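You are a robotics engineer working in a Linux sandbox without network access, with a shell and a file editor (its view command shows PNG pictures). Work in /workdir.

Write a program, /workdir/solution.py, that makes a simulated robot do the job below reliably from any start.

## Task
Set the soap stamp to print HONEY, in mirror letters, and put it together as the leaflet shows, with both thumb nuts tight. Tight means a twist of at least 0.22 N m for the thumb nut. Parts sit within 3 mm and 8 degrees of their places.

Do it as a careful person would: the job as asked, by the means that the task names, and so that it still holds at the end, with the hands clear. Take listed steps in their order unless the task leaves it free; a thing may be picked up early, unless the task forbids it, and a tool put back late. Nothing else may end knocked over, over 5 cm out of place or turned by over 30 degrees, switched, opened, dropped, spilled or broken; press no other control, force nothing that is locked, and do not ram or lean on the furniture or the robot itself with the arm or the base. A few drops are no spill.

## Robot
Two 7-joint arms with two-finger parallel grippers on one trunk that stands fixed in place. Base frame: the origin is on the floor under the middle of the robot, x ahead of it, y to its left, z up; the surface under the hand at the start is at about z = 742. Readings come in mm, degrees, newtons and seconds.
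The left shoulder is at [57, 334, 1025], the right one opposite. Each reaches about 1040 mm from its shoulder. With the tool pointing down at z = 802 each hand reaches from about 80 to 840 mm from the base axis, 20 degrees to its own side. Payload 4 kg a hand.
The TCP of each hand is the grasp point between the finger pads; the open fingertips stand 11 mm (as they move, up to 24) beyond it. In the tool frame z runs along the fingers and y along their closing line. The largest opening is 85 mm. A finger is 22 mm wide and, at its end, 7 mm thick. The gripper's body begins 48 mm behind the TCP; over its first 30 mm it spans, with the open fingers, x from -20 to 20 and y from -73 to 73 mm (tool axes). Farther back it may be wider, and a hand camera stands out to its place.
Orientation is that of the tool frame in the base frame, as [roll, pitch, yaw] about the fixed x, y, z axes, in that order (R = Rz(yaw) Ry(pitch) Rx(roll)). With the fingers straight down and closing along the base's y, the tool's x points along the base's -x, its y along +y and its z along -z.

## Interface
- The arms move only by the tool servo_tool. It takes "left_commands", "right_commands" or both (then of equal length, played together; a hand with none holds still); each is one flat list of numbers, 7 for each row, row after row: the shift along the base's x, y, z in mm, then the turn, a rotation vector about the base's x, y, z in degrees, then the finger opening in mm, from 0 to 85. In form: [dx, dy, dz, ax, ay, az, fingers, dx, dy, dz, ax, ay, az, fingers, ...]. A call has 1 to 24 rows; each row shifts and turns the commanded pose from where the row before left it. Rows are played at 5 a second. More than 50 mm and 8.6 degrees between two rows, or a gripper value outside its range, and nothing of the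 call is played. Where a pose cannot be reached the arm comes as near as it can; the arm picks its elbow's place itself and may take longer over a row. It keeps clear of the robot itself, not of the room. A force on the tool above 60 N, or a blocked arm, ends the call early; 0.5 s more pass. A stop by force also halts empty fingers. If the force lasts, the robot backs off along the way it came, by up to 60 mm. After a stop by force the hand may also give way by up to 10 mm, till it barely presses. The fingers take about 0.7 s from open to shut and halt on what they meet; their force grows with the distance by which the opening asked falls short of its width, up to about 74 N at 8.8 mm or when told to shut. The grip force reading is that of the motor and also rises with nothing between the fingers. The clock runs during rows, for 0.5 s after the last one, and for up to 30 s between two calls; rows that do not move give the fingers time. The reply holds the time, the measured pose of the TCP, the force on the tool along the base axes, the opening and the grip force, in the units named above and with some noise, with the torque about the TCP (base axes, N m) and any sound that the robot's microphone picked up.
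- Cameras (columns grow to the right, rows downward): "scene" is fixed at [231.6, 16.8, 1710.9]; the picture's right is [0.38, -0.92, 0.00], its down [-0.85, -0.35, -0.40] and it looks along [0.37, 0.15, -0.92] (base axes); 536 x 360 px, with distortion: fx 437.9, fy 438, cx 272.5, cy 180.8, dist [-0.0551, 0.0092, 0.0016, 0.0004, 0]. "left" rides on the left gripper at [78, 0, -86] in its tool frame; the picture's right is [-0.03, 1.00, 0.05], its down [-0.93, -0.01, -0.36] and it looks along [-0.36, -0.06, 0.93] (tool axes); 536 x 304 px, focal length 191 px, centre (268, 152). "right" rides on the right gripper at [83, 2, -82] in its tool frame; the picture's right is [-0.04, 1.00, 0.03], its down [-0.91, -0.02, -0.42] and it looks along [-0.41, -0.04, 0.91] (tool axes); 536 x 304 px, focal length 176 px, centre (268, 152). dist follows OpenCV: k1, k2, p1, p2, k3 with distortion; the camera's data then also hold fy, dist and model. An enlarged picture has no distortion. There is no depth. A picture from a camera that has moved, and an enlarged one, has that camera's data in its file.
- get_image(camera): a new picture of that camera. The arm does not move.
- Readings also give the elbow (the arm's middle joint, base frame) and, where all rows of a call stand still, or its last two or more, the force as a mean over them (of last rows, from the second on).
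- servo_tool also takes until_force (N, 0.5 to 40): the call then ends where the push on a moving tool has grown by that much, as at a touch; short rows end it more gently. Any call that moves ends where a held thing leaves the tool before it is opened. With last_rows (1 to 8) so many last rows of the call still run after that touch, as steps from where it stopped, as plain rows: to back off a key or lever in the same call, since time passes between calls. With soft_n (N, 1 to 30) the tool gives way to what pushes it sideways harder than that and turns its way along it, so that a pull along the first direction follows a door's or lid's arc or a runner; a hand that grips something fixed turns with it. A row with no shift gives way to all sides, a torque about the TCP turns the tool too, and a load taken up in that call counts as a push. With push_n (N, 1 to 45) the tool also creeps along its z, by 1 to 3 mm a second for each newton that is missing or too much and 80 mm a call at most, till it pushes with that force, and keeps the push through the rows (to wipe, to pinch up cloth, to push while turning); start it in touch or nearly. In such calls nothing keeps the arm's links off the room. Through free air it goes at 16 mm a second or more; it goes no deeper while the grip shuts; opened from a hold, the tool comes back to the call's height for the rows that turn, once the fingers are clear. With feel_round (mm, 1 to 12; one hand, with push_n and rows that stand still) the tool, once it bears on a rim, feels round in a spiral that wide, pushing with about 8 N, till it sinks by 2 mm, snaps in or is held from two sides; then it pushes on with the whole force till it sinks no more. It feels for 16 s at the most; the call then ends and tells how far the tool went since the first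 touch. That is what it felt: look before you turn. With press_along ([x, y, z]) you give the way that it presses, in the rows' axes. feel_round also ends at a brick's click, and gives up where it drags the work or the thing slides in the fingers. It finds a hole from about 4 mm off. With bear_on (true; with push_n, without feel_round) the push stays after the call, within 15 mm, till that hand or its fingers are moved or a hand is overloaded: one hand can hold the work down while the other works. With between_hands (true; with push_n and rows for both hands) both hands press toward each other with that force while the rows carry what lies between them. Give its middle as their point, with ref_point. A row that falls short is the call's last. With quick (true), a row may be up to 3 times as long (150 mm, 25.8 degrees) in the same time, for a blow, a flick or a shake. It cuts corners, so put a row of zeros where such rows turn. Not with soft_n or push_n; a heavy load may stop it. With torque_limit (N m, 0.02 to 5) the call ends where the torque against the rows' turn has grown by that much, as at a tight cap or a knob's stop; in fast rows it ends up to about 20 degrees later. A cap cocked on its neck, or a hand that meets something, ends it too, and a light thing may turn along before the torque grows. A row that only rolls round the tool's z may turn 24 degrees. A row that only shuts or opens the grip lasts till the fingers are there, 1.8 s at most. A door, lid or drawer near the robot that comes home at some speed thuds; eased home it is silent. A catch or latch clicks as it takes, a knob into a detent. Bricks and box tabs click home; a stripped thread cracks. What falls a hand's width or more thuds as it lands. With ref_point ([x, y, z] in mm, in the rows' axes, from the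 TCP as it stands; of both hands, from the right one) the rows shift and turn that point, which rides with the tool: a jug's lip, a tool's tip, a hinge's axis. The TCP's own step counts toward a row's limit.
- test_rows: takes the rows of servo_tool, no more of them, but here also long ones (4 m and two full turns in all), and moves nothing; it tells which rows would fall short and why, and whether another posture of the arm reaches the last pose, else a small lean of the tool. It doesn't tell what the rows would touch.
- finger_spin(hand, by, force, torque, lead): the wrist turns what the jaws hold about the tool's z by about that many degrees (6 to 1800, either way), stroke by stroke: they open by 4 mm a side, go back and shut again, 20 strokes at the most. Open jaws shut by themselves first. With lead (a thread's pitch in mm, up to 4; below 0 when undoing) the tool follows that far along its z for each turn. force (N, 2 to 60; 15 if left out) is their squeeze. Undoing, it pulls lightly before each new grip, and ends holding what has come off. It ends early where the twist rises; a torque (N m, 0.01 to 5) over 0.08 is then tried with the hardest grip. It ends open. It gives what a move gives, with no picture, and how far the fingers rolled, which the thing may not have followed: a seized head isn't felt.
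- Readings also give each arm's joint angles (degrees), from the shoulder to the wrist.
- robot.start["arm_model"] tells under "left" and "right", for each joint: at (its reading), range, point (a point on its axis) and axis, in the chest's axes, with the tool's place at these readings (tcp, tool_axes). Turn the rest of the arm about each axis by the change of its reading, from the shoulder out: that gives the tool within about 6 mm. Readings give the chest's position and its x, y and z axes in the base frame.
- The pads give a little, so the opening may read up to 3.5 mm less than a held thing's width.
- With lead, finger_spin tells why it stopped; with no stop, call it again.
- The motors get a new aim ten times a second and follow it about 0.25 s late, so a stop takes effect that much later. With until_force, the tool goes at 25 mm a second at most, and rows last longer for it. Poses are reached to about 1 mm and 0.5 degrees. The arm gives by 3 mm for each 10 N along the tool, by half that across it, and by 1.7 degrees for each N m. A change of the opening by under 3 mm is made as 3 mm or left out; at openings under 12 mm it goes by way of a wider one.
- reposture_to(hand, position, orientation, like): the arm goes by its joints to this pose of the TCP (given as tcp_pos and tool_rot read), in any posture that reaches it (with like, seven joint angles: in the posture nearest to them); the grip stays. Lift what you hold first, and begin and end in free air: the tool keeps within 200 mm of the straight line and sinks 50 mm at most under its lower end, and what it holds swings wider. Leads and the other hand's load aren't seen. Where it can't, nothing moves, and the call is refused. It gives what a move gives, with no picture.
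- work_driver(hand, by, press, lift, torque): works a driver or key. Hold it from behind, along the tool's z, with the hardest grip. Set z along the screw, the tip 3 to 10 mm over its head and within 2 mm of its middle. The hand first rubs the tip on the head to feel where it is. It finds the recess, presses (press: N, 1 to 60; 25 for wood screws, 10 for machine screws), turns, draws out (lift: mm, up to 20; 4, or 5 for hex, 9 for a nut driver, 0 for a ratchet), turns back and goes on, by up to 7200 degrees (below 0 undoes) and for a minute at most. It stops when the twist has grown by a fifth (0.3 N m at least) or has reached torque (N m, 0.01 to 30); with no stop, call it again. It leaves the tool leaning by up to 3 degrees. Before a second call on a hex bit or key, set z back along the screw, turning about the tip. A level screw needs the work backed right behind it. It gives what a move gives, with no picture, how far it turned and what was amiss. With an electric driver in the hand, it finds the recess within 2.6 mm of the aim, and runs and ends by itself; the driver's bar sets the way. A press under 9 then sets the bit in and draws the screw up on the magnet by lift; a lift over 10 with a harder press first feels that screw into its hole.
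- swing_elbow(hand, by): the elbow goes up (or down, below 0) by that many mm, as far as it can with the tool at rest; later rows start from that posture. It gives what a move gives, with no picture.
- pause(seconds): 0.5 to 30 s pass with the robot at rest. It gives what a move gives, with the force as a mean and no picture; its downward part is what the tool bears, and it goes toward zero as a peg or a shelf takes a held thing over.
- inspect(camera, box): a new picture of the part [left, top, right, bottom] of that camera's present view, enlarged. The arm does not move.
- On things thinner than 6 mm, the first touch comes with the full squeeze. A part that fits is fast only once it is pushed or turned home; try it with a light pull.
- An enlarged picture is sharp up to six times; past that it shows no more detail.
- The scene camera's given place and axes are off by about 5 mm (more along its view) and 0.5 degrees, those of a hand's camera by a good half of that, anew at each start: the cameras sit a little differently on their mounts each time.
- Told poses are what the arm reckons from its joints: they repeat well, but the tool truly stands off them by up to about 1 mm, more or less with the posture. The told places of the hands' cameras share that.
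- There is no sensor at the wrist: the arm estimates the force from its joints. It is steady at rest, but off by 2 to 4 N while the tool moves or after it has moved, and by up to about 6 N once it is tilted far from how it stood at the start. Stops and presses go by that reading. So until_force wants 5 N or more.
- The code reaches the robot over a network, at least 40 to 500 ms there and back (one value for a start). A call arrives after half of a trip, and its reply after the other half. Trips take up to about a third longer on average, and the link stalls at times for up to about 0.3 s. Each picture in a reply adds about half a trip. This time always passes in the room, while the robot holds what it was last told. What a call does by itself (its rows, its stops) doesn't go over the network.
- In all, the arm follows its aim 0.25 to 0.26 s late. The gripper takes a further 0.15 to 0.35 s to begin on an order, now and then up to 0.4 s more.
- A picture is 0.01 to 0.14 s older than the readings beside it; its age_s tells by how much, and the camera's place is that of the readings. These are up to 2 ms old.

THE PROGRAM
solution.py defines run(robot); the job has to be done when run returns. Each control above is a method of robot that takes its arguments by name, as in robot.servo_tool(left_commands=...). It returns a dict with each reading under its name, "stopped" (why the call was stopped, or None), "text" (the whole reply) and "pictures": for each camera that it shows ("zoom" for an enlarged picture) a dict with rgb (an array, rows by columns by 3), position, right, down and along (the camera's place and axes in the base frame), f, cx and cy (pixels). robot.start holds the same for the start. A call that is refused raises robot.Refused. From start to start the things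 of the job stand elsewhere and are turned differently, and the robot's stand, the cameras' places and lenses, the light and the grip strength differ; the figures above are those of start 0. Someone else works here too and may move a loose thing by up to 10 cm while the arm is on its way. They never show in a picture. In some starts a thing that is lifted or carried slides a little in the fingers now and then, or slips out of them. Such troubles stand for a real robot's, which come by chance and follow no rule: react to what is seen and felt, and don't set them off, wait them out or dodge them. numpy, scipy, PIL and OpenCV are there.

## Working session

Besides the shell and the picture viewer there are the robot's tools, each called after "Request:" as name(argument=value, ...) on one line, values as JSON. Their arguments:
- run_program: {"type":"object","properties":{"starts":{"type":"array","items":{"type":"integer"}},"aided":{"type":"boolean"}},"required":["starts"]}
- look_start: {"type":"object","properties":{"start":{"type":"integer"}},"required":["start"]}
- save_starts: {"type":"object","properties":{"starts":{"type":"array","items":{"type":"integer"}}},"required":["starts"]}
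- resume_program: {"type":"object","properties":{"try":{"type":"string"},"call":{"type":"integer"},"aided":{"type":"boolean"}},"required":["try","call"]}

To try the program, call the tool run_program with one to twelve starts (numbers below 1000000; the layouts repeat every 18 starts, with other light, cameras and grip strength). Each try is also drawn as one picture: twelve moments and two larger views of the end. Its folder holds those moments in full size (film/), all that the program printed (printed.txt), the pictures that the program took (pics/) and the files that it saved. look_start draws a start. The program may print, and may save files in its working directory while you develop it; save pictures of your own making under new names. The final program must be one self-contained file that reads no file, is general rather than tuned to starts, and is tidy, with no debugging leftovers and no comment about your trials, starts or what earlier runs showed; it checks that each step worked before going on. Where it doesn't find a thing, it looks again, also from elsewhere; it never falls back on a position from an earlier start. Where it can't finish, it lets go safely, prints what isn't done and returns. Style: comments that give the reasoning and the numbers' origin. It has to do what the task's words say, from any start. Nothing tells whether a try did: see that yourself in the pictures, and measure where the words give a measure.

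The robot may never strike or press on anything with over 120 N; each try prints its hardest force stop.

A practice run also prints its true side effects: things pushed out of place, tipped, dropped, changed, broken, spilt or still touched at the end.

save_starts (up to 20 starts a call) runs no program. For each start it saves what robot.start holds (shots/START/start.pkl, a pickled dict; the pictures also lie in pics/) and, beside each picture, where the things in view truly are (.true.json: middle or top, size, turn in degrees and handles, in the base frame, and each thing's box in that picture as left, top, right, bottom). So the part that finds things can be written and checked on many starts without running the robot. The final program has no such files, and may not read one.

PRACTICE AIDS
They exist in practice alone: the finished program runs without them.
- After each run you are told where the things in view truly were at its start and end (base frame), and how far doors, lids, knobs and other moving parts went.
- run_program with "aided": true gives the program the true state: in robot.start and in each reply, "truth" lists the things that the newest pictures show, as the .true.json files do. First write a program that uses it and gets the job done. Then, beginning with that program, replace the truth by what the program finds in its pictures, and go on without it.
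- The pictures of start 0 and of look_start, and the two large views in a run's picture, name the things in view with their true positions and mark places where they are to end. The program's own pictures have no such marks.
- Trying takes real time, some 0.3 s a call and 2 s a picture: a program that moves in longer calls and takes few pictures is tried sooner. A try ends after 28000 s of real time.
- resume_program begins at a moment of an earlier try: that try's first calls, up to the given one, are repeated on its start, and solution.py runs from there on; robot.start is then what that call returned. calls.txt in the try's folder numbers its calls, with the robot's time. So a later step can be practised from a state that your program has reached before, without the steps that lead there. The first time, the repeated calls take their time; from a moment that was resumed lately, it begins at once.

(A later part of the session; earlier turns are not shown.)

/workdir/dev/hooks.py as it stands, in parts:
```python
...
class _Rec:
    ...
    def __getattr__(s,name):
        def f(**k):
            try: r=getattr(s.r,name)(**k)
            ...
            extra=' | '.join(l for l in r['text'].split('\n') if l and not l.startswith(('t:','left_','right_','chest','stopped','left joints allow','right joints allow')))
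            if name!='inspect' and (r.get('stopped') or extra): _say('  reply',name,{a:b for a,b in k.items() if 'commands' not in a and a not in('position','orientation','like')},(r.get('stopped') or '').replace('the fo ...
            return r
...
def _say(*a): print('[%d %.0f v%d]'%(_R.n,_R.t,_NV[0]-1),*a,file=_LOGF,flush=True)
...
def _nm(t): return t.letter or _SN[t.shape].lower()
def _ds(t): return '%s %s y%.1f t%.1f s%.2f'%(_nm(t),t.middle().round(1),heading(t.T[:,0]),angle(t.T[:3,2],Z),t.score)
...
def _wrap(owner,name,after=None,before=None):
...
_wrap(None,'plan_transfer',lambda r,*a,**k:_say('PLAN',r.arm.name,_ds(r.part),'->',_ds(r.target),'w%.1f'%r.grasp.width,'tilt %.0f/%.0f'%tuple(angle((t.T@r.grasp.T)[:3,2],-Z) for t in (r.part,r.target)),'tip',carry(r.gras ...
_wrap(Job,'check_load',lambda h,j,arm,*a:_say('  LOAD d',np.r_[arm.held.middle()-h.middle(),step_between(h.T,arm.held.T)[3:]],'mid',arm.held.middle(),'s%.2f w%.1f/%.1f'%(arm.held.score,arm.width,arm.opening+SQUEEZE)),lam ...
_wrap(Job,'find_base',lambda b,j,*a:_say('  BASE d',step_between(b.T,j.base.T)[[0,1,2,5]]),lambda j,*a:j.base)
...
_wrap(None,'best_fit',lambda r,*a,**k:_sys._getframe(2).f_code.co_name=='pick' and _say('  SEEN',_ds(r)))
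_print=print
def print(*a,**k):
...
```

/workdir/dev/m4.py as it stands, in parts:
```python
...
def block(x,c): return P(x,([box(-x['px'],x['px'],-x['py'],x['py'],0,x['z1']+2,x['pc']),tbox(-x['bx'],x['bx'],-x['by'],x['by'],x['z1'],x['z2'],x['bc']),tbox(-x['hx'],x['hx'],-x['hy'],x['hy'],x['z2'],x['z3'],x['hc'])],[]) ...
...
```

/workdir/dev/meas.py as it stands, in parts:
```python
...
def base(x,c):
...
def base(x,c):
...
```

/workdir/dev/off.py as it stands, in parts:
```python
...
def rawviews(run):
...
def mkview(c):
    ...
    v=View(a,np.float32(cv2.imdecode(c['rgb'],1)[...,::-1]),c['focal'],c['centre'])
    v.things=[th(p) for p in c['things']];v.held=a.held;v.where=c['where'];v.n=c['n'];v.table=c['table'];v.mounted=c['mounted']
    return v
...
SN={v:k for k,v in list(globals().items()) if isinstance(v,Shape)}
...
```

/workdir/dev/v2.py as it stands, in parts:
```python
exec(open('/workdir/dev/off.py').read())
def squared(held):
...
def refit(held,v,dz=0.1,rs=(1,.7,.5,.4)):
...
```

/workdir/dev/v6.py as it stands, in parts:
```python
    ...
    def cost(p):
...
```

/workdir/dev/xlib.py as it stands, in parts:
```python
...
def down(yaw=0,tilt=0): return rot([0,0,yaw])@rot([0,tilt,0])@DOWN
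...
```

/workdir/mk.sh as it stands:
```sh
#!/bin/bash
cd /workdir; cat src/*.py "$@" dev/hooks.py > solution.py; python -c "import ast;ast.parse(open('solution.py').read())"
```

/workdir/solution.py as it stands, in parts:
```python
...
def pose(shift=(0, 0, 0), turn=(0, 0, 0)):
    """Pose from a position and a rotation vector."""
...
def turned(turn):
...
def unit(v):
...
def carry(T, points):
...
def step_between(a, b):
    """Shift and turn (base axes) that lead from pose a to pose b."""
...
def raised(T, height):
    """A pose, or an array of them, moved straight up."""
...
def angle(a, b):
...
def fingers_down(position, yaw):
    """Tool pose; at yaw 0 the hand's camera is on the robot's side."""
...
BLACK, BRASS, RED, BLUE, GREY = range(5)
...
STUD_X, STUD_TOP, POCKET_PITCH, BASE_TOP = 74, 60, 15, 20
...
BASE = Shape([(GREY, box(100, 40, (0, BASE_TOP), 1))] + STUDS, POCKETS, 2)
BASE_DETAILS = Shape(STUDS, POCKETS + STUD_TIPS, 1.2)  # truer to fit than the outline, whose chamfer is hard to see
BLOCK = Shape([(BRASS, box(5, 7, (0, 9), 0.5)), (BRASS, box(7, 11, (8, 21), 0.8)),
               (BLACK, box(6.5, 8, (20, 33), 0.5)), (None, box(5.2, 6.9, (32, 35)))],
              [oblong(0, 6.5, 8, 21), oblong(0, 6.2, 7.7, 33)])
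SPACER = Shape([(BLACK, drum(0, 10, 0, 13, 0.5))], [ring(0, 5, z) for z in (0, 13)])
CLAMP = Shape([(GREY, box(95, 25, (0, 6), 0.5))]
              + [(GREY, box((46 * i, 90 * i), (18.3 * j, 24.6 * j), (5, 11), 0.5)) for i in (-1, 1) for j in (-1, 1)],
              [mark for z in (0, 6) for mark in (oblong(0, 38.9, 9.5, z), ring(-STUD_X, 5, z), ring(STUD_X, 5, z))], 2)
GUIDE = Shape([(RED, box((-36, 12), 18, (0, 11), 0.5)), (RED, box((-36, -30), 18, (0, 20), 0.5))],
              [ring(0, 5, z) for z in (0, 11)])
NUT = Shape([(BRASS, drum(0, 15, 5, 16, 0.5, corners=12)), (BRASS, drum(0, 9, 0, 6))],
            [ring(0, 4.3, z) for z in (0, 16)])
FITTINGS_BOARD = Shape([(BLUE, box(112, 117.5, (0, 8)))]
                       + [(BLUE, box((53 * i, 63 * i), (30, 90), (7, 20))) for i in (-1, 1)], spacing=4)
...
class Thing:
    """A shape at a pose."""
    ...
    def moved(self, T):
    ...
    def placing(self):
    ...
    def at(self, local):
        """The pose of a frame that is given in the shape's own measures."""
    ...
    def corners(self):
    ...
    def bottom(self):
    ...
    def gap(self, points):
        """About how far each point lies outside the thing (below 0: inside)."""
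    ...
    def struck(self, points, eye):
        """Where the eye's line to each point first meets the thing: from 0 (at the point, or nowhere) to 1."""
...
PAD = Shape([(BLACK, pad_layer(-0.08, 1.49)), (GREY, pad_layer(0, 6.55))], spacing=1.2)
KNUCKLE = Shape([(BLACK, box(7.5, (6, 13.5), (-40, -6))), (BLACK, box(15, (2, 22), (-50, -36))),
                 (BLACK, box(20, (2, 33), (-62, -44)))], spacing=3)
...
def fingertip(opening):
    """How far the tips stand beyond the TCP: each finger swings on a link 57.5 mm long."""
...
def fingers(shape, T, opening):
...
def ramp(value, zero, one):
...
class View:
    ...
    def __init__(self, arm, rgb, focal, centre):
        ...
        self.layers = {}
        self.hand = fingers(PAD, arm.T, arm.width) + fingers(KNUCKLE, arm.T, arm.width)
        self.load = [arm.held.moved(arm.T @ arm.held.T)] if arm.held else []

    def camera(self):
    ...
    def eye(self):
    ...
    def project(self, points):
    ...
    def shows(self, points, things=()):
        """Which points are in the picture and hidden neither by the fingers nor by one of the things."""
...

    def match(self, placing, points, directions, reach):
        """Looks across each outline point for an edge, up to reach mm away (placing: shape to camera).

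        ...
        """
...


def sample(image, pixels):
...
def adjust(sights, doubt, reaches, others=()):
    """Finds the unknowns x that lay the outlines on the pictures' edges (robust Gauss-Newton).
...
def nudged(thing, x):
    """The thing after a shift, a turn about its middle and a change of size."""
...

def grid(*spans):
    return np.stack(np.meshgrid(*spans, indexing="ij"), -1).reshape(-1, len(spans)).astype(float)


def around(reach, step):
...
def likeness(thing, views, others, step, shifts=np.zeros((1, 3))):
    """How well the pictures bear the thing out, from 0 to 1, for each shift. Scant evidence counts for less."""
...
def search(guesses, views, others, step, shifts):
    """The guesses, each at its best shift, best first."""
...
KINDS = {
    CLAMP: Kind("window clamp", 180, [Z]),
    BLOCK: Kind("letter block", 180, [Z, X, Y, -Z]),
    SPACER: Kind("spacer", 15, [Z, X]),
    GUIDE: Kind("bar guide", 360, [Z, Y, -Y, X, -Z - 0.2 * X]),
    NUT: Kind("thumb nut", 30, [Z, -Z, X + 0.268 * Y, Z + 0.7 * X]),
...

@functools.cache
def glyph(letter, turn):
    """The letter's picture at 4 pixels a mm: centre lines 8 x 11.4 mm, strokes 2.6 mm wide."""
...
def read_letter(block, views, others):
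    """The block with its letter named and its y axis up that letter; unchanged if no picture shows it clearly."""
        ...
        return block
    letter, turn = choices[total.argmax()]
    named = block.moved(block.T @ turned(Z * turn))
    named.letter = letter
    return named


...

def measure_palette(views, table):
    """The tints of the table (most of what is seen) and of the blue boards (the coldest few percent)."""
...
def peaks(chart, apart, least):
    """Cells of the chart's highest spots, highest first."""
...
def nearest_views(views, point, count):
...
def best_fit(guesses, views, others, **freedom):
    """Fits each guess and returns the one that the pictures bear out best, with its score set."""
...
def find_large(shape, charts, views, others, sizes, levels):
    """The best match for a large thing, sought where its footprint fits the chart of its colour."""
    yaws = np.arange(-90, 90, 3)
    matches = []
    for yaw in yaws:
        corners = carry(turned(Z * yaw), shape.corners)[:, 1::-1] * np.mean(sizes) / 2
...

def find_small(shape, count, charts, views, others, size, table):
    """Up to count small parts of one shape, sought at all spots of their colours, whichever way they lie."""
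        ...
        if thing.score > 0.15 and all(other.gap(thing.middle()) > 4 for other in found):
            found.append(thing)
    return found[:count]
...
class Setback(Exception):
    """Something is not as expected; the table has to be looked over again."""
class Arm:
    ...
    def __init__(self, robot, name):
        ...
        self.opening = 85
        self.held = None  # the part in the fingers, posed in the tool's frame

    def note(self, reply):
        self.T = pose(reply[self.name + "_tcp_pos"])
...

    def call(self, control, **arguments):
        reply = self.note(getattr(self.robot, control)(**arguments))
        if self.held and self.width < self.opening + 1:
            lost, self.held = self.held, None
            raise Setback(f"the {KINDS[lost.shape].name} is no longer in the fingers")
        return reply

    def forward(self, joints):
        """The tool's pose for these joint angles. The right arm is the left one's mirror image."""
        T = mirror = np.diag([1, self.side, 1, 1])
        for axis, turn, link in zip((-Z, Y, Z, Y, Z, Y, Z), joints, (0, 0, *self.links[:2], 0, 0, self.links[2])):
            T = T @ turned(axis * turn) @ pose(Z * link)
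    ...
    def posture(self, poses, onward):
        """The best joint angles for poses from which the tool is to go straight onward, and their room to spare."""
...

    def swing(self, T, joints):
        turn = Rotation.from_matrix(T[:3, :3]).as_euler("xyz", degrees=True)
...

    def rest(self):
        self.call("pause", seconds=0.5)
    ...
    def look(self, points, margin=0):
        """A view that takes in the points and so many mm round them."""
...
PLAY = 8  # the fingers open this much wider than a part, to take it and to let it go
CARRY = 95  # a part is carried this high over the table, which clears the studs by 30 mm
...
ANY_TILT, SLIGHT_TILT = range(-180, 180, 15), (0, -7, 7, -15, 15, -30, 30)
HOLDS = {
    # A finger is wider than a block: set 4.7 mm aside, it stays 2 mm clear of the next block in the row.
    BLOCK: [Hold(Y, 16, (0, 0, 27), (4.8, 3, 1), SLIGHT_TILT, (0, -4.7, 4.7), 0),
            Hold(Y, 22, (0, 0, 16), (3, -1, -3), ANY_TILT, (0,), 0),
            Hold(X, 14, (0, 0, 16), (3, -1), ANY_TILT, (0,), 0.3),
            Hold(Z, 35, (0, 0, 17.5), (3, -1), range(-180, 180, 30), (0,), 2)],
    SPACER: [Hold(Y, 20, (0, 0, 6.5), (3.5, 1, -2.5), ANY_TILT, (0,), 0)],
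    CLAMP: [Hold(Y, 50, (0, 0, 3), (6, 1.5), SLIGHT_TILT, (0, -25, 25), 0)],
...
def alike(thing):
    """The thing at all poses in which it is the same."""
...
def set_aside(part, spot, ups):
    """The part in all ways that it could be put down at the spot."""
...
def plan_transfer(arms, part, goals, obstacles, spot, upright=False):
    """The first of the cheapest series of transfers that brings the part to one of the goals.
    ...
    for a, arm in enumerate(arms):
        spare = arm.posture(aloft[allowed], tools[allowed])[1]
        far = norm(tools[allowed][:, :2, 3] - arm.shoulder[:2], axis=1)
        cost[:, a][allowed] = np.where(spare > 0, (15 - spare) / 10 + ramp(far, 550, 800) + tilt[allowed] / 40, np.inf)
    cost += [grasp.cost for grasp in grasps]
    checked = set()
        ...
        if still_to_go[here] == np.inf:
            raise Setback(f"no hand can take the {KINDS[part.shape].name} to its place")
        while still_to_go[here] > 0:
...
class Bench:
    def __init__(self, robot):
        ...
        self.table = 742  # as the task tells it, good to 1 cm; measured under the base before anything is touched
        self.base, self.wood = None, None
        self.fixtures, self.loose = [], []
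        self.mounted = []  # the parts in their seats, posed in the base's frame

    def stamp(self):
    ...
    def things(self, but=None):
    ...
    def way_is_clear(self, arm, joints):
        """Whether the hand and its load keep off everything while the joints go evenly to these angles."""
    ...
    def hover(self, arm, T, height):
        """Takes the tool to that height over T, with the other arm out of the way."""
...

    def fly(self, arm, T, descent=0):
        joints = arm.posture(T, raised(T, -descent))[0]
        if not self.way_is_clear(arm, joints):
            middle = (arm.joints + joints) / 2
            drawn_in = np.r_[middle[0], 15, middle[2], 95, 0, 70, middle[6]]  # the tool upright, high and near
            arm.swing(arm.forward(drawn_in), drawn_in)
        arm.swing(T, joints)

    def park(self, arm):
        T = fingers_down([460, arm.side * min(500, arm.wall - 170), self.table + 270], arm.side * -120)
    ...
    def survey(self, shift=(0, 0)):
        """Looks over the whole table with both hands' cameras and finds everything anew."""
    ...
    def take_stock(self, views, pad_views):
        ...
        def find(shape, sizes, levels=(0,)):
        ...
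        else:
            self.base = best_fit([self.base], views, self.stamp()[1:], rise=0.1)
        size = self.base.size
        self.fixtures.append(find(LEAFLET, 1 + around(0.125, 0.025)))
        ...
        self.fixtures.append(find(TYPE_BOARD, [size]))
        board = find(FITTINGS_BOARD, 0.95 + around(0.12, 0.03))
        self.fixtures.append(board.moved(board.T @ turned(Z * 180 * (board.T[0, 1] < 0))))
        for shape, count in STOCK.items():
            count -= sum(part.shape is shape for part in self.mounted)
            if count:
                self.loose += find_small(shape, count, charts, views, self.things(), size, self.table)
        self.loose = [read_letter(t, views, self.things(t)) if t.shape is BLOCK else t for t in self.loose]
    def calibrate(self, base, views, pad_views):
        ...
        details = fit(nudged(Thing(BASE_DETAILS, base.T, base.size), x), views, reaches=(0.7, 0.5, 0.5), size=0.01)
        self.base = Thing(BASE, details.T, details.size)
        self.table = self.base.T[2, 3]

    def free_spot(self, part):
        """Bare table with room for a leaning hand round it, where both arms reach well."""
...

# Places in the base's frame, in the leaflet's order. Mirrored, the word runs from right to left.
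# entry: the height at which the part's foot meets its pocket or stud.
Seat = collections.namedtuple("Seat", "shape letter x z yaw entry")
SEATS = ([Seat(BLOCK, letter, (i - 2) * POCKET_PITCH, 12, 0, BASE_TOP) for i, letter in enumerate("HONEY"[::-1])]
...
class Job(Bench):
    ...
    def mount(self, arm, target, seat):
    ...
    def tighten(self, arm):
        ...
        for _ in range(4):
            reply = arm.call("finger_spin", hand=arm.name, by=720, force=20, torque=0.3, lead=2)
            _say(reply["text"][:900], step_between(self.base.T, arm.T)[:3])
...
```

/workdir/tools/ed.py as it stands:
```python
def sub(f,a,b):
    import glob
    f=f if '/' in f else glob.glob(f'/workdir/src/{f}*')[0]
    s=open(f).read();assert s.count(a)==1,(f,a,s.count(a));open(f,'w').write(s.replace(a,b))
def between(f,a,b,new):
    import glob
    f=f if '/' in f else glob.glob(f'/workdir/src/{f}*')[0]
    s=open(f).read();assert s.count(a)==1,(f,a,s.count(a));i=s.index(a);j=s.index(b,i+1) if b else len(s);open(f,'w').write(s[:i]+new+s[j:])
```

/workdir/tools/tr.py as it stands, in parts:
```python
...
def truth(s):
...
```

```bash
cd /workdir && for d in runs/013_start{2,16,33,34}; do echo $d; grep 'drag\|push' $d/log.txt | cut -d']' -f2-; done; python tools/tr.py 1 19 37 55 | cut -c1-700; python - <<'E'
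import sys;sys.path.insert(0,'/workdir/tools')
from tr import truth
import numpy as np
for l in range(18):
    A=truth(l);o=[]
    for s in range(l+18,58,18):
        for t in truth(s):
            m=[a for a in A if a['name']==t['name']]
            if m:
                a=min(m,key=lambda a:np.linalg.norm(np.subtract(a['centre'],t['centre'])));d=np.linalg.norm(np.subtract(a['centre'],t['centre']))
                if d>2 or abs(a['tilt']-t['tilt'])>5: o.append((s,t['name'][-9:],int(d),a['tilt'],t['tilt']))
    print(l,[(a['name'][-7:],a['tilt']) for a in A if a['tilt']],o)
E
```

```text
runs/013_start2
 drag F [ 6.4 -0.6  0.9] M [0.15, 0.2, -0.5] [546.0, 2.0, 760.0] 17.0 tool [-6.6  1.   0.  -0.2 -0.5 -0.4]
 drag F [ 6.8 -0.7  1.3] M [0.12, 0.27, -0.46] [537.0, 2.0, 760.0] 16.0 tool [-16.3   1.7   0.1  -0.2  -0.5  -0.4]
 push F [-3.8  0.   2.4] M [0.34, 0.13, -0.17] [539.0, 1.0, 760.0] 17.0 tool [-14.   -0.3  -0.1  -0.2   0.3  -0.5]
 push F [-4.9 -1.8  1.7] M [0.4, -0.07, -0.34] [548.0, 1.0, 760.0] 18.0 tool [-4.4 -1.2  0.  -0.2  0.2 -0.6]
runs/013_start16
 drag F [7.9 0.3 0.4] M [0.03, -0.07, 0.0] [582.0, 60.0, 771.0] -159.0 tool [-4.6  2.  -0.9 -0.1 -0.5  0.1]
 drag F [7.2 2.3 0. ] M [-0.22, 0.1, -0.1] [572.0, 59.0, 771.0] -160.0 tool [-15.9   2.6  -1.1   0.   -0.4   0.2]
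 push F [-6.4  3.7  1.5] M [-0.14, 0.24, 0.01] [572.0, 58.0, 771.0] -160.0 tool [-15.1   1.8  -1.1   0.1   0.7  -0.1]
 push F [-9.2 -0.5  0.9] M [-0.18, -0.11, 0.05] [580.0, 57.0, 771.0] -157.0 tool [-5.4 -2.  -1.3 -0.1  0.8 -0.2]
runs/013_start33
 drag F [ 3.6 -1.2  0.4] M [0.02, -0.19, 0.17] [533.0, 80.0, 777.0] 150.0 tool [-7.9  0.3 -0.4 -0.1 -0.7 -0.2]
 drag F [ 4.8 -0.6  0.6] M [0.09, 0.05, 0.07] [524.0, 81.0, 777.0] 151.0 tool [-17.5   0.1  -0.3  -0.2  -0.6  -0. ]
 push F [-3.5  1.   0.2] M [-0.05, 0.26, 0.04] [529.0, 80.0, 777.0] 150.0 tool [-13.4   0.5  -0.3  -0.1   0.1  -0.4]
 push F [-4.8  1.3  2.3] M [-0.11, 0.09, 0.01] [537.0, 79.0, 777.0] 149.0 tool [-3.6  0.3 -0.4  0.   0.1 -0.4]
runs/013_start34
 drag F [7.5 1.4 0.1] M [0.1, 0.15, -0.15] [580.0, 59.0, 771.0] -158.0 tool [-6.2  1.2 -0.2  0.1 -0.2  0. ]
 drag F [6.7 1.2 0.3] M [-0.01, 0.13, -0.11] [570.0, 58.0, 771.0] -159.0 tool [-16.2   1.   -0.3   0.1  -0.2  -0.1]
 push F [-5.7  1.2  1.6] M [-0.03, 0.35, 0.0] [572.0, 57.0, 771.0] -158.0 tool [-13.8  -1.1  -0.4   0.2   0.8  -0.3]
 push F [-8.5 -1.   1.9] M [-0.02, -0.02, -0.13] [580.0, 58.0, 771.0] -156.0 tool [-4.7 -2.7 -0.4  0.1  0.8 -0.4]
== 1 [348.6, 526.4, 1023.5] [450.8, -304.3, 1054.1]
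spacer [662, -156, 764] y7; spacer [541, -243, 764] y130; e [809, 273, 760] y-101 TILT90; h [547, 175, 760] y178 TILT90; k [628, 292, 776] y-101; n [640, 150, 767] y172; o [768, 177, 760] y-76 TILT90; y [784, 238, 767] y20; board [642, -243, 759] y-100; guide [623, -186, 768] y-58; guide [619, -265, 768] y-110; base [670, 16, 781] y23; nut [581, -126, 765] y-15; nut [610, -319, 765] y19; clamp [698, -242, 775] y69
== 19 [536.8, 83.0, 1014.6] [454.8, -297.9, 1045.6]
spacer [662, -156, 764] y7; spacer [541, -243, 764] y130; e [777, 246, 756] y65 TILT90; h [555, 197, 761] y175 TILT77; k [628, 292, 776] y-101; l [618, 250, 776] y79; n [640, 150, 767] y172; o [767, 164, 756] y37 TILT90; y [799, 214, 760] y25 TILT90; guide [623, -186, 768] y-58; guide [619, -265, 768] y-110; base [670, 16, 781] y23; nut [581, -126, 765] y-15; nut [610, -319, 765] y19; board [670, 262, 757] y-101; clamp [698, -242, 775] y69
== 37 [452.1, 84.9, 1077.0] [469.8, -272.7, 1057.0]
spacer [662, -156, 764] y7; spacer [541, -243, 764] y130; e [811, 252, 760] y-121 TILT90; h [556, 196, 761] y177 TILT81; k [628, 292, 776] y-101; l [618, 250, 776] y79; n [640, 150, 767] y172; o [767, 184, 760] y-79 TILT90; y [784, 236, 767] y20; board [642, -243, 759] y-100; guide [623, -186, 768] y-58; guide [619, -265, 768] y-110; base [670, 16, 781] y23; nut [581, -126, 765] y-15; nut [610, -319, 765] y19; clamp [698, -242, 775] y69
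== 55 [440.9, 130.1, 1055.8] [474.0, -265.9, 1082.3]
spacer [662, -156, 764] y7; spacer [541, -243, 764] y130; e [786, 258, 756] y107 TILT90; h [541, 198, 756] y-90 TILT90; k [627, 292, 776] y-101; l [619, 250, 776] y79; n [640, 150, 767] y172; o [797, 178, 760] y-55 TILT90; y [788, 215, 767] y18; board [642, -243, 759] y-100; guide [623, -186, 768] y-58; guide [619, -265, 768] y-110; base [670, 16, 781] y23; nut [581, -126, 765] y-15; nut [610, -319, 765] y19; clamp [698, -242, 775] y69
0 [('umb nut', 43)] []
1 [('e block', 90), ('h block', 90), ('o block', 90)] [(19, 'r e block', 42, 90, 90), (19, 'r h block', 23, 90, 77), (19, 'r o block', 13, 90, 90), (19, 'r y block', 29, 0, 90), (37, 'r e block', 21, 90, 90), (37, 'r h block', 22, 90, 81), (37, 'r o block', 7, 90, 90), (55, 'r e block', 27, 90, 90), (55, 'r h block', 24, 90, 90), (55, 'r o block', 29, 90, 90), (55, 'r y block', 23, 0, 0)]
2 [('umb nut', 38)] []
3 [('n block', 90), ('o block', 90)] [(21, 'r n block', 9, 90, 90), (21, 'r o block', 8, 90, 90), (39, 'r n block', 23, 90, 0), (39, 'r o block', 8, 90, 90), (57, 'r n block', 23, 90, 0), (57, 'r o block', 5, 90, 90)]
4 [] []
5 [] []
6 [] []
7 [('e block', 90), ('o block', 90)] [(25, 'r o block', 5, 90, 90), (43, 'r o block', 18, 90, 90)]
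8 [('n block', 90)] [(26, 'r n block', 3, 90, 90), (26, 'r y block', 2, 0, 0), (44, 'r n block', 13, 90, 90), (44, 'r y block', 2, 0, 0)]
9 [('e block', 90), ('h block', 90), ('y block', 106)] [(27, 'r e block', 10, 90, 90), (27, 'r h block', 20, 90, 90), (27, 'r y block', 4, 106, 104), (45, 'r e block', 15, 90, 90), (45, 'r h block', 16, 90, 90)]
10 [('n block', 90), ('y block', 90)] [(28, 'r y block', 10, 90, 90), (46, 'r n block', 4, 90, 90), (46, 'r y block', 12, 90, 90)]
11 [('umb nut', 10)] []
12 [('h block', 90), ('n block', 90), ('y block', 90)] [(30, 'r h block', 7, 90, 90), (30, 'r n block', 10, 90, 90), (30, 'r y block', 6, 90, 90), (48, 'r h block', 16, 90, 90), (48, 'r n block', 20, 90, 90), (48, 'r y block', 7, 90, 90)]
13 [('e block', 90)] [(31, 'r e block', 40, 90, 90), (49, 'r e block', 25, 90, 104)]
14 [('h block', 90)] [(32, 'r h block', 12, 90, 90), (50, 'r h block', 15, 90, 90)]
15 [('o block', 90)] [(33, 'r o block', 3, 90, 90), (51, 'r o block', 6, 90, 90)]
16 [] []
17 [('h block', 90)] [(35, 'r h block', 9, 90, 90), (53, 'r h block', 22, 90, 90)]
```

```bash
cd /workdir
python - <<'E'
import sys;sys.path.insert(0,'/workdir/tools')
from ed import *
sub('20',"(0, 11), 0.5)), (RED","(0, 11.5), 0.5)), (RED")
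sub('20',"for z in (0, 11)]","for z in (0, 11.5)]")
sub('30','''        self.hand = fingers(PAD, arm.T, arm.width) + fingers(KNUCKLE, arm.T, arm.width)
        self.load = [arm.held.moved(arm.T @ arm.held.T)] if arm.held else []
''','''        self.hand = fingers(PAD, arm.T, arm.width) + fingers(KNUCKLE, arm.T, arm.width)
''')
sub('/workdir/dev/off.py',"v.held=a.held;","v.held=a.held;v.load=a.held and [a.held.moved(a.T@a.held.T)];")
sub('30','''    def match(self''','''    def relief(self, blur):
        """How sharply the picture changes at each pixel; on shiny metal that outlasts a change of light."""
        slope = norm(np.dstack([cv2.Sobel(self.image, -1, *order) for order in ((1, 0), (0, 1))]), axis=2)
        return cv2.GaussianBlur(np.sqrt(slope), (0, 0), blur)

    def surface(self, thing):
        """A few thousand points, evenly spread over the thing as the picture shows it."""
        stride = max(2, int(thing.shape.radius / 8))
        pixels = grid(*[range(0, extent, stride) for extent in self.image.shape[1::-1]])
        behind = carry(self.camera(), 300 * np.c_[(pixels - self.centre) / self.focal, np.ones(len(pixels))])
        share = thing.struck(behind, self.eye())
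        return (behind + share[:, None] * (self.eye() - behind))[share > 0]

    def match(self''')
sub('30','''def grid(*spans)''','''def follow_slide(part, first, view):
    """Where a part (posed in the tool's frame, as of the first view) now is between the fingers.

    It can only shift along the pads and turn on them. One camera is poor at
    depth, so a slide that does not go the way of gravity has to show clearly.
    """
    points = first.surface(part.moved(first.tool @ part.T))
    points = points[first.shows(points)]
    local = np.float32(carry(inv(first.tool @ part.T), points))
    sight = unit((part.middle() - view.arm.mount[:3, 3]) * (1 - Y))
    ways = np.array([[*np.cross(sight, Y) / 2, 0, 0, 0, 0], [*sight * 3, 0, 0, 0, 0], [0, 0, 0, 0, 5, 0, 0]])
    best = np.zeros(7)
    rounds = [(grid(around(24, 1), around(3, 1), around(6, 1)), 5, 2)]
    rounds += [(grid(*[around(2, 1)] * 3) / n, 1, 1) for n in (2, 4, 4, 8, 16)]
    for tries, stride, blur in rounds:
        slides = best + tries @ ways
        placings = np.float32([inv(view.arm.mount) @ nudged(part, slide).T for slide in slides])
        rays = local[::stride] @ placings[:, :3, :3].swapaxes(1, 2) + placings[:, None, :3, 3]
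        unlike = distance.cdist(sample(first.relief(blur), first.project(points[None, ::stride])),
                                sample(view.relief(blur), view.pixels(rays)), "correlation")[0]
        sideways = norm(slides[:, :3] @ view.tool[:2, :3].T, axis=1)
        best = slides[np.nanargmin(unlike + 0.03 * sideways + 0.003 * abs(slides[:, 4]))]
    return nudged(part, best)


def grid(*spans)''')
sub('40','''def measure_palette(''','''def levelled(thing):
    """A fit tilts by up to 4 degrees where a part in fact lies flat."""
    up = max(np.r_[thing.T[:3, :3].T, -thing.T[:3, :3].T], key=lambda axis: axis[2])
    return nudged(thing, np.r_[0, 0, 0, np.degrees(np.cross(up, Z)), 0]) if angle(up, Z) < 5 else thing


def measure_palette(''')
sub('40',"def find_small(shape, count, charts, views, others, size, table):","def find_small(shape, count, charts, views, others, size, table, last_seen):")
sub('40',"    matches = []\n    for i, j in peaks(chart, 8","""    matches = [best_fit([Thing(shape, thing.T, size)], nearest_views(views, thing.middle(), 4), others, tilt=5)
               for thing in last_seen if thing.shape is shape]
    for i, j in peaks(chart, 8""")
sub('40',"found.append(thing)","found.append(levelled(thing))")
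between('50',"    def call(self","    def forward",'''    def call(self, control, **arguments):
        try:
            reply = self.note(getattr(self.robot, control)(**arguments))
        except self.robot.Refused as refusal:
            raise Setback(f"the {self.name} arm refuses a move: {refusal}") from refusal
        if self.held and self.width < self.opening + 2:
            lost, self.held = self.held, None
            raise Setback(f"the {named(lost)} has slipped out of the fingers")
        return reply

''')
sub('50',"""        self.held = None  # the part in the fingers, posed in the tool's frame
""","""        self.held = None  # the part in the fingers, posed in the tool's frame
        self.as_taken = None  # that part before it was lifted, and a view of it then
""")
between('50',"    def swing(self","    def rest(",'''    def expect(self, T, reply):
        if reply["stopped"] or norm(step_between(self.T, T)) > 8:
            raise Setback(f"the {self.name} hand did not get to where it was sent")

    def swing(self, T, joints):
        turn = Rotation.from_matrix(T[:3, :3]).as_euler("xyz", degrees=True)
        self.expect(T, self.call("reposture_to", hand=self.name, position=T[:3, 3].tolist(),
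                                 orientation=turn.tolist(), like=joints.tolist()))

    def play(self, steps, **options):
        rows = [float(value) for step in steps for value in (*step, self.opening)]
        return self.call("servo_tool", **{self.name + "_commands": rows}, **options)

    def steps_to(self, T, pace):
        step = step_between(self.T, T)
        count = int(np.clip(np.ceil(max(norm(step[:3]) / pace, norm(step[3:]) / 5)), 1, 24))
        return [step / count] * count

    def move(self, T, pace=12):
        """Goes straight to T, by up to pace mm a row."""
        if norm(step_between(self.T, T)) > 2:
            self.expect(T, self.play(self.steps_to(T, pace)))

    def settle(self, T):
        """Goes to T as exactly as can be. Very short moves come out twice as long as asked."""
        self.move(T, 6)
        for _ in range(4):
            if norm(step_between(self.T, T)[:2]) > 0.35:
                self.play([step_between(self.T, T) / 2])

    def lower(self, T, force):
        """Goes down to T in stages that set the course right, and stops at a touch. Returns how far it fell short."""
        for height, pace in ((20, 3), (6, 2.5), (0, 1.5)):
            if self.T[2, 3] > T[2, 3] + 1.3 * height:
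                if self.play(self.steps_to(raised(T, height), pace), until_force=force)["stopped"]:
                    break
        return self.T[2, 3] - T[2, 3]

    def grip(self, opening):
        self.opening = float(np.clip(opening, 0, 85))
        self.play([np.zeros(6)] * 2)

    def hold(self, part, grasp, others):
        """Notes how the part sits between the shut fingers: these have squared it, and a picture tells the rest."""
        held = part.moved(pose(carry(inv(self.T), (part.T @ grasp.T)[:3, 3]) * (1 - Y)) @ inv(grasp.T))
        view = self.look(part.corners(), 5)
        x = adjust(lambda x: [(view, self.mount, nudged(held, x))], np.array([1, 0.2, 0, 0, 1, 0, 0]),
                   (1, 0.7, 0.5, 0.4), others)
        self.held = nudged(held, x)
        self.as_taken = self.held, view

    def load(self):
        return self.held.moved(self.T @ self.held.T)

    def look_past_load(self, points):
        """A view of the points that also shows whether the load has slid."""
        view = self.look(np.r_[self.load().corners(), points], 5)
        self.held = follow_slide(*self.as_taken, view)
        view.hand.append(self.load())
        return view

''')
sub('50',"""        x = adjust(lambda x: [(view, self.mount, nudged(held, x))], np.array([1, 0.2, 0, 0, 1, 0, 0]),
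                   (1, 0.7, 0.5, 0.4), others)""","""        x = adjust(lambda x: [(view, view.camera(), part.moved(view.tool @ nudged(held, x).T))],
                   np.array([1, 0.2, 0, 0, 1, 0, 0]), (1, 0.7, 0.5, 0.4), others)""")
sub('40','''@functools.cache
def glyph''','''def named(part):
    return f"{KINDS[part.shape].name} {part.letter or ''}".strip()


@functools.cache
def glyph''')
sub('40',"""    named = block.moved(block.T @ turned(Z * turn))
    named.letter = letter
    return named""","""    block = block.moved(block.T @ turned(Z * turn))
    block.letter = letter
    return block""")
sub('60',"(3.5, 1, -2.5), ANY_TILT, (0,), 0)]","(3.5, 1, -2.5), ANY_TILT, (0, -5, 5), 0)]")
sub('60',"""        spare = arm.posture(aloft[allowed], tools[allowed])[1]
        far = norm(tools[allowed][:, :2, 3] - arm.shoulder[:2], axis=1)
        cost[:, a][allowed] = np.where(spare > 0, (15 - spare) / 10 + ramp(far, 550, 800) + tilt[allowed] / 40, np.inf)
""","""        joints, spare = arm.posture(aloft[allowed], tools[allowed])
        far = norm(tools[allowed][:, :2, 3] - arm.shoulder[:2], axis=1)
        effort = (15 - spare) / 10 + ramp(far, 550, 800) + tilt[allowed] / 40 + abs(joints[:, 6]) / 400
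        cost[:, a][allowed] = np.where(spare > 0, effort, np.inf)
""")
sub('60',"{KINDS[part.shape].name}","{named(part)}")
between('70',"    def fly(self","    def park(",'''    def fly(self, arm, T, descent=0):
        joints = arm.posture(T, raised(T, -descent))[0]
        if not self.way_is_clear(arm, joints):
            middle = (arm.joints + joints) / 2
            drawn_in = np.r_[middle[0], 15, middle[2], 95, 0, 70, middle[6]]  # the tool upright, high and near
            arm.swing(arm.forward(drawn_in), drawn_in)
        arm.swing(T, joints)

''')
sub('70',"""        self.fixtures, self.loose = [], []
        if not self.base:""","""        last_seen, self.fixtures, self.loose = self.loose, [], []
        if not self.base:""")
sub('70',"""            self.base = best_fit([self.base], views, self.stamp()[1:], rise=0.1)
""","""            if likeness(self.base, nearest_views(views, self.base.middle(), 6), self.stamp()[1:], 2)[0] < 0.25:
                self.base = facing(find_large(BASE, charts, views, [], [self.base.size], [self.table]), self.base.T[:3, 1])
            self.refit_base(views)
""")
sub('70',"""        board = find(FITTINGS_BOARD, 0.95 + around(0.12, 0.03))
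        self.fixtures.append(board.moved(board.T @ turned(Z * 180 * (board.T[0, 1] < 0))))
""","""        self.fixtures.append(facing(find(FITTINGS_BOARD, 0.95 + around(0.12, 0.03)), X, 90))
""")
sub('70',"self.things(), size, self.table)","self.things(), size, self.table, last_seen)")
sub('70',"self.base = Thing(BASE, details.T, details.size)","self.base = facing(Thing(BASE, details.T, details.size), X)  # so that the word reads from the robot's side")
sub('70',"    def free_spot(",'''    def refit_base(self, views):
        """Follows small shifts of the base. The height is left free in the fit, as the arm's own is off by up to 1 mm."""
        def sights(x):
            details = Thing(BASE_DETAILS, nudged(self.base, x).T, self.base.size)
            return [(view, view.camera(), details) for view in views]

        x = adjust(sights, np.array([0.4, 0.4, 0.4, 0, 0, 0.3, 0]), (2, 1.5, 1, 0.7, 0.5, 0.4), self.things(self.base))
        self.base = nudged(self.base, x * [1, 1, 0, 0, 0, 1, 0])

    def free_spot(''')
sub('40',"def levelled(",'''def facing(thing, direction, period=180):
    """The thing turned by whole periods, so that its y axis points as nearly as can be in that direction."""
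    return max((thing.moved(thing.T @ turned(Z * turn)) for turn in range(0, 360, period)),
               key=lambda other: other.T[:3, 1] @ direction)


def levelled(''')
E
cat > src/80_job.py <<'E'
# ---------------------------------------------------------------------------
# The job
# ---------------------------------------------------------------------------

# Places in the base's frame, in the leaflet's order. Mirrored, the word runs from right to left.
# entry: the height at which the part's foot meets its pocket or stud. A nut first rests on the stud's chamfer.
Seat = collections.namedtuple("Seat", "shape letter x z yaw entry")
SEATS = ([Seat(BLOCK, letter, (i - 2) * POCKET_PITCH, 12.3, 0, BASE_TOP) for i, letter in enumerate("HONEY"[::-1])]
         + [Seat(SPACER, None, x, BASE_TOP, 0, STUD_TOP) for x in (-STUD_X, STUD_X)]
         + [Seat(CLAMP, None, 0, 33, 0, STUD_TOP)]
         + [Seat(GUIDE, None, x, 39, 180 * (x < 0), STUD_TOP) for x in (-STUD_X, STUD_X)]
         + [Seat(NUT, None, x, 58, 0, STUD_TOP) for x in (-STUD_X, STUD_X)])
NUT_HOME, THREAD_PITCH = 51, 1.25  # the nut's foot on the guide; the studs are M8
TWIST = 0.32  # N m: the 0.22 asked for and a margin, yet too little to turn the base on the table
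SQUEEZE = 7  # mm under a part's width, which is about 60 N
LEEWAY = 2.5  # mm; the task allows 3
SEEN = 0.25  # from close by, a part's likeness is 0.4 or more, and that of an empty place under 0.2
MAX_DRAG = 44  # the base has to end within 50 mm of where it stood
ROUNDS = 14  # transfers and fresh looks that one seat may take


class Job(Bench):
    def seated(self, seat):
        part = Thing(seat.shape, self.base.at(pose([seat.x, 0, seat.z], Z * seat.yaw)), self.base.size)
        part.letter = seat.letter
        return part

    def sits(self, part, seat):
        """Whether the part is in the seat; a nut may be anywhere on its thread."""
        misses = np.array([step_between(goal.T, part.T) for goal in alike(self.seated(seat))])
        if seat.shape is NUT:
            misses[:, 2], misses[:, 5] = np.maximum(misses[:, 2], 0), 0
        return ((norm(misses[:, :3], axis=1) < LEEWAY) & (norm(misses[:, 3:], axis=1) < 8)).any()

    def lift_of(self, part):
        return self.table + CARRY - part.bottom()

    def examine(self, arm, part, poses):
        """Looks at a loose part from the tool poses, and corrects where it is taken to be."""
        others, views = self.things(part), []
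        for T in poses:
            arm.move(T)
            views.append(arm.look(part.corners(), 10))
            guess = search([part], views, others, 1, grid(around(5, 1), around(5, 1), [0]))
            seen = best_fit(guess, views, others, reaches=(1, 0.7, 0.5, 0.4), rise=0)
            if likeness(seen, views[-1:], others, 1.2)[0] < SEEN:
                raise Setback(f"the {named(part)} is not where it should be")
        if part.shape is BLOCK and not part.letter:
            seen = read_letter(seen, views, others)
        part.T, part.letter, part.score = seen.T, seen.letter, seen.score

    def pick(self, arm, part, grasp):
        lift, letter = self.lift_of(part), part.letter
        self.hover(arm, part.T @ grasp.T, lift)
        arm.grip(grasp.width + 40)  # out of the camera's way
        self.examine(arm, part, [raised(part.T @ grasp.T, height) for height in (lift, min(lift, 45))])
        if part.letter != letter:
            return False
        arm.grip(grasp.width + PLAY)
        if arm.lower(part.T @ grasp.T, 8) > 2:
            raise Setback(f"the fingers met something on their way to the {named(part)}")
        arm.grip(grasp.width - SQUEEZE)
        if abs(arm.width - grasp.width) > 2:
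            arm.grip(max(arm.width, grasp.width) + PLAY)
            raise Setback(f"the fingers did not close squarely on the {named(part)}")
        self.loose.remove(part)
        arm.hold(part, grasp, self.things())
        arm.move(raised(arm.T, 12), 3)
        arm.move(raised(arm.T, lift - 12))
        return True

    def let_go(self, arm, level):
        """Opens the fingers, draws the hand up and sees that the part stays where it is, its origin at that level."""
        part, arm.held = levelled(arm.load()), None
        part.T[2, 3] = level
        self.loose.append(part)
        arm.grip(arm.width + PLAY)
        poses = [raised(arm.T, height) for height in (35, max(60, self.lift_of(part)))]
        arm.move(poses[0], 6)
        arm.grip(arm.width + 30)
        self.examine(arm, part, poses)

    def put_down(self, arm, target):
        self.hover(arm, target.T @ inv(arm.held.T), self.lift_of(target))
        arm.look_past_load(target.corners())
        arm.settle(raised(target.T @ inv(arm.held.T), 40))
        if arm.lower(raised(target.T @ inv(arm.held.T), -3), 6) > 8:
            raise Setback(f"something lies where the {named(target)} was to be put down")
        self.let_go(arm, target.T[2, 3])

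    def insert(self, arm, target, seat):
        """Sets the held part into its seat. One that will not go in is put aside, to be taken afresh."""
        def tool(height):
            return raised(self.base.T @ local @ inv(arm.held.T), height)

        local, entry = inv(self.base.T) @ target.T, (seat.entry - seat.z) * self.base.size
        lift = self.lift_of(target)
        views = [self.sight_base(arm, tool(0), lift)]
        arm.move(tool(lift))
        for push in (15, 30):
            arm.move(tool(entry + 10))
            views.append(arm.look_past_load(carry(self.base.placing(), BASE_DETAILS.corners)))
            self.refit_base(views)
            arm.settle(tool(entry + 4))
            if arm.lower(tool(-4), 12) > 4 + LEEWAY:
                arm.play([np.zeros(6)] * 3, push_n=push, feel_round=3, press_along=[0, 0, -1])
            if arm.T[2, 3] < tool(LEEWAY)[2, 3]:
                return self.let_go(arm, target.T[2, 3])
            arm.move(raised(arm.T, tool(entry + 10)[2, 3] - arm.T[2, 3]), 3)
            views = []
        arm.move(tool(lift))
        self.put_aside(arm)

    def sight_base(self, arm, T, lift):
        """Brings the load over the base and makes sure that this is still there. A wide load is first held aside."""
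        aside = unit(T[:3, 1] * (1 - Z)) * 60 * (arm.held.shape.radius > 30)
        self.hover(arm, pose(aside * np.sign(aside @ (arm.shoulder - T[:3, 3]))) @ T, lift)
        view = arm.look_past_load(self.base.corners())
        if likeness(self.base, [view], self.things(self.base), 2)[0] < 0.1:
            raise Setback("the stamp base is not where it was")
        return view

    def put_aside(self, arm):
        part = arm.load()
        spot = self.free_spot(part)
        self.put_down(arm, part.moved(pose(spot - np.r_[part.middle()[:2], part.bottom()]) @ part.T))

    def over_stud(self, x, height):
        """The arm that can best hold its tool upright at that height of the stud, the tool's pose, and its room to spare."""
        options = []
        for arm, yaw in itertools.product(self.arms, range(0, 360, 30)):
            T = self.base.at(fingers_down([x, 0, height], yaw))
            joints, spare = arm.posture(raised(T, 75), T)
            options.append((spare - abs(joints[6]) / 100 - norm(T[:3, 3] - arm.T[:3, 3]) / 200, arm, T))
        return max(options, key=lambda option: option[0])

    def draw_base_nearer(self):
        """A nut is turned with the tool upright. If a stud is too far out for that, the base is drawn in by the other."""
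        (spare, _, far), (_, arm, near) = sorted((self.over_stud(x, STUD_TOP) for x in (-STUD_X, STUD_X)),
                                                 key=lambda option: option[0])
        pull = unit(near[:3, 3] - far[:3, 3])
        way = 0
        rim = carry(self.base.placing(), BASE.skin[:, 0])
        while (norm(self.base.T[:3, 3] + (way + 2) * pull - self.origin) <= MAX_DRAG
               and all(thing.gap(rim + (way + 2) * pull).min() > min(2, thing.gap(rim).min() - 1)
                       for thing in self.fixtures + self.loose)):
            way += 2
        if spare > 0 or way < 6:
            return
        self.hover(arm, near, 60)
        arm.grip(30)
        self.refit_base([arm.look(self.base.corners())])
        if arm.lower(near, 8) > 2:
            raise Setback("the fingers met something on their way to the stud")
        arm.grip(0)
        arm.move(pose(way * pull) @ arm.T, 2)
        self.base = self.base.moved(pose(pull * (pull @ step_between(near, arm.T)[:3])) @ self.base.T)
        arm.grip(60)
        arm.move(raised(arm.T, 70))
        views = [arm.look(self.base.corners(), 10)]
        guesses = [nudged(self.base, np.r_[0, 0, 0, Z * turn, 0]) for turn in around(6, 1)]
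        self.base = search(guesses, views, self.things(self.base), 1.5, grid(around(8, 1), around(8, 1), [0]))[0]
        self.refit_base(views)

    def tighten(self, nut, seat):
        """Runs the nut down its thread until the wrist feels the twist asked for, and sees that it is down."""
        _, arm, T = self.over_stud(seat.x, NUT_HOME + 9)  # the fingertips stay just over the guide's lip
        width = HOLDS[NUT][0].width * nut.size
        home = self.seated(seat._replace(z=NUT_HOME))
        T, to_go = raised(T, fingertip(width)), nut.T[2, 3] - home.T[2, 3]
        self.hover(arm, T, 50)
        arm.grip(width + PLAY)
        arm.lower(raised(T, to_go), 8)
        for _ in range(6):
            arm.settle(raised(T, max(0, to_go)))
            reply = arm.call("finger_spin", hand=arm.name, by=720, force=20, torque=TWIST, lead=THREAD_PITCH)
            to_go -= 2 * THREAD_PITCH * nut.size
            if reply["stopped"]:
                break
        arm.move(raised(arm.T, 40))
        arm.grip(70)
        views = [arm.look(home.corners(), 15)]
        guesses = [home.moved(home.T @ turned(Z * turn)) for turn in range(0, 30, 5)]
        nut.T = search(guesses, views, self.things(nut), 1, grid([0], [0], np.arange(-3, 10, 0.5)))[0].T
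        _say("NUT", nut.T[2, 3] - home.T[2, 3], likeness(nut, views, self.things(nut), 1))
        if "torque asked for" not in (reply["stopped"] or "") or nut.T[2, 3] > home.T[2, 3] + LEEWAY:
            raise Setback("the thumb nut is not tight")

    def advance(self, seat):
        """Takes one step toward filling the seat."""
        fitting = [part for part in self.loose if part.shape is seat.shape and part.letter == seat.letter]
        unread = [part for part in self.loose if part.shape is seat.shape and not part.letter]
        for part in fitting:
            if self.sits(part, seat):
                if seat.shape is NUT:
                    self.tighten(part, seat)
                self.loose.remove(part)
                self.mounted.append(part.moved(inv(self.base.T) @ part.T))
                return
        if not fitting + unread:
            raise Setback(f"the {named(seat)} is nowhere to be seen")
        if len(self.mounted) == 5:
            self.draw_base_nearer()
        part = max(fitting or unread, key=lambda t: t.score)
        spot = self.free_spot(part)
        goals = alike(self.seated(seat)) if fitting else set_aside(part, spot, [Z])
        transfer = plan_transfer(self.arms, part, goals, self.things(part), spot, seat.shape is NUT)
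        part.T = transfer.part.T
        if self.pick(transfer.arm, part, transfer.grasp):
            if fitting and transfer.final:
                self.insert(transfer.arm, transfer.target, seat)
            else:
                self.put_down(transfer.arm, transfer.target)

    def back_off(self):
        """Draws the hands straight up and puts down what they hold."""
        for arm in self.arms:
            rise = self.lift_of(arm.load()) if arm.held else self.table + CARRY + 30 - arm.T[2, 3]
            arm.move(raised(arm.T, max(0, rise)), 5)
            if arm.held:
                self.put_aside(arm)

    def assemble(self):
        """Works through the seats in their order; after any setback the table is looked over from other places."""
        shifts = itertools.cycle([(0, 0), (-30, -50), (20, 0), (-40, 20), (10, -70)])
        rounds, informed = collections.Counter(), False
        while len(self.mounted) < len(SEATS) and rounds[len(self.mounted)] < ROUNDS:
            rounds[len(self.mounted)] += 1 if informed else 3
            try:
                if not informed:
                    self.back_off()
                    self.survey(next(shifts))
                self.advance(SEATS[len(self.mounted)])
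                informed = True
            except Setback as setback:
                print(f"Looking again: {setback}.")
                informed = False


def run(robot):
    job = Job(robot)
    job.assemble()
    try:
        job.back_off()
        for arm in job.arms:
            job.park(arm)
    except Setback as setback:
        print(f"The hands are not clear: {setback}.")
    missing = [named(seat) for seat in SEATS[len(job.mounted):]]
    print(f"Not done: {', '.join(missing)}." if missing else "The stamp is set to HONEY and both nuts are tight.")
E
python - <<'E'
import sys;sys.path.insert(0,'/workdir/tools')
from ed import *
sub('70',"        self.table = self.base.T[2, 3]","        self.origin, self.table = self.base.T[:3, 3], self.base.T[2, 3]")
sub('70',"        self.base, self.wood = None, None","        self.base, self.origin = None, None  # the stamp's base, and where it first stood\n        self.wood = None")
h='/workdir/dev/hooks.py'
between(h,"_wrap(Job,'check_load'","_print=print","""_wrap(Arm,'hold',lambda r,a,p,g,*_:_say('  HOLD w%.1f/%.1f'%(a.width,g.width),'off',(a.held.middle()-p.moved(inv(g.T)).middle()).round(1),'r%.1f'%step_between(inv(g.T),a.held.T)[4]))
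_wrap(None,'follow_slide',lambda r,p,*a:(norm(step_between(p.T,r.T))>.01) and _say('  SLIDE',(r.middle()-p.middle())[[0,2]].round(1),'r%.1f'%step_between(p.T,r.T)[4]))
_wrap(Bench,'refit_base',lambda b,j,*a:_say('  BASE d',step_between(b.T,j.base.T)[[0,1,5]].round(1)),lambda j,*a:j.base)
_wrap(Job,'examine',lambda T,j,a,p,*_:_say('  SEEN',_ds(p),'d',step_between(T,p.T)[[0,1,5]].round(1)),lambda j,a,p,*_:p.T)
_wrap(Job,'sits',lambda r,j,p,s:norm(p.middle()-j.seated(s).middle())<12 and _say('  SITS',r,(p.middle()-j.seated(s).middle()).round(1)))
_wrap(Arm,'lower',lambda r,a,T,f:(f!=8 or r>1) and _say('  LOWER %d short %.1f'%(f,r-{12:4,6:3}.get(f,0)),step_between(T,a.T)[:2].round(1),'F',a.force))
def _lk(r,t,*a):
    w=_sys._getframe(2).f_code.co_name
    if (w=='examine' and r[0]<.36) or (w=='sight_base' and r[0]<.25) or w=='take_stock': _say('  LOW',w,_nm(t),r)
_wrap(None,'likeness',_lk)
""")
sub(h,"if name!='inspect' and (r.get('stopped') or extra)","if name not in('inspect','get_image') and (r.get('stopped') or extra)")
E
cat > dev/v3.py <<'E'
exec(open('/workdir/dev/v2.py').read().split('d=lambda')[0])
d=lambda a,b:np.r_[(b.middle()-a.middle())[[0,2]],step_between(a.T,b.T)[4]].round(1)
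for run in sys.argv[1:]:
  k=0
  for i,c in enumerate(rawviews(run)):
    if not c['held']: continue
    v=mkview(c);k+=1
    if v.where[-1]=='pick': h0=refit(squared(v.held),v,.01);v0=v;k=0;print(' |',SN[h0.shape],end='');continue
    if k<3: t0=time.time();print(d(h0,follow_slide(h0,v0,v)),end='')
print(time.time()-t0)
E
python dev/v3.py 012_start2 012_start16; ./mk.sh; python -m pyflakes solution.py 2>&1 | head
```

```text
 | BLOCK[-0.1 -0.  -0.3][0. 0. 0.] | BLOCK[-0.  -0.5 -1.6][-0.  -0.5 -1.6] | BLOCK[-0.   1.6 -0.3][-0.2  1.7 -0.3] | BLOCK[-0.1  0.8 -1.3][-0.1  1.1 -0.3] | BLOCK[0. 0. 0.][0. 0. 0.] | BLOCK[ 0.  -0.4 -1.3][ 0.  -0.2 -0.6] | BLOCK[-0.1 -0.  -0.3][-0.  -0.  -0.3] | BLOCK[-0.  -0.5 -1.3][-0.  -0.2 -0.6] | BLOCK[0. 0. 0.][-0.1 -0.  -0.3] | BLOCK[-0.1 -0.  -0.3][-0.1 -0.  -0.3] | SPACER[-0.2  0.1 -0.6][-0.5  0.4 -1.2] | SPACER[-0.9  1.  -0.9][-0.7  0.7 -0.6] | CLAMP[0. 0. 0.][0.1 0.  0. ] | GUIDE[-0.1  0.1  0. ][0. 0. 0.] | GUIDE[-0.3  0.3  0. ][-0.1  0.1  0. ] | NUT[ 0.  -0.2 -0.6][ 0.  0. -0.] | NUT[ 0.  -0.2 -0.6] | NUT[-0.  -0.2 -0.6][ 0.  -0.2 -0.6]0.45938873291015625
python3.13: No module named pyflakes
```

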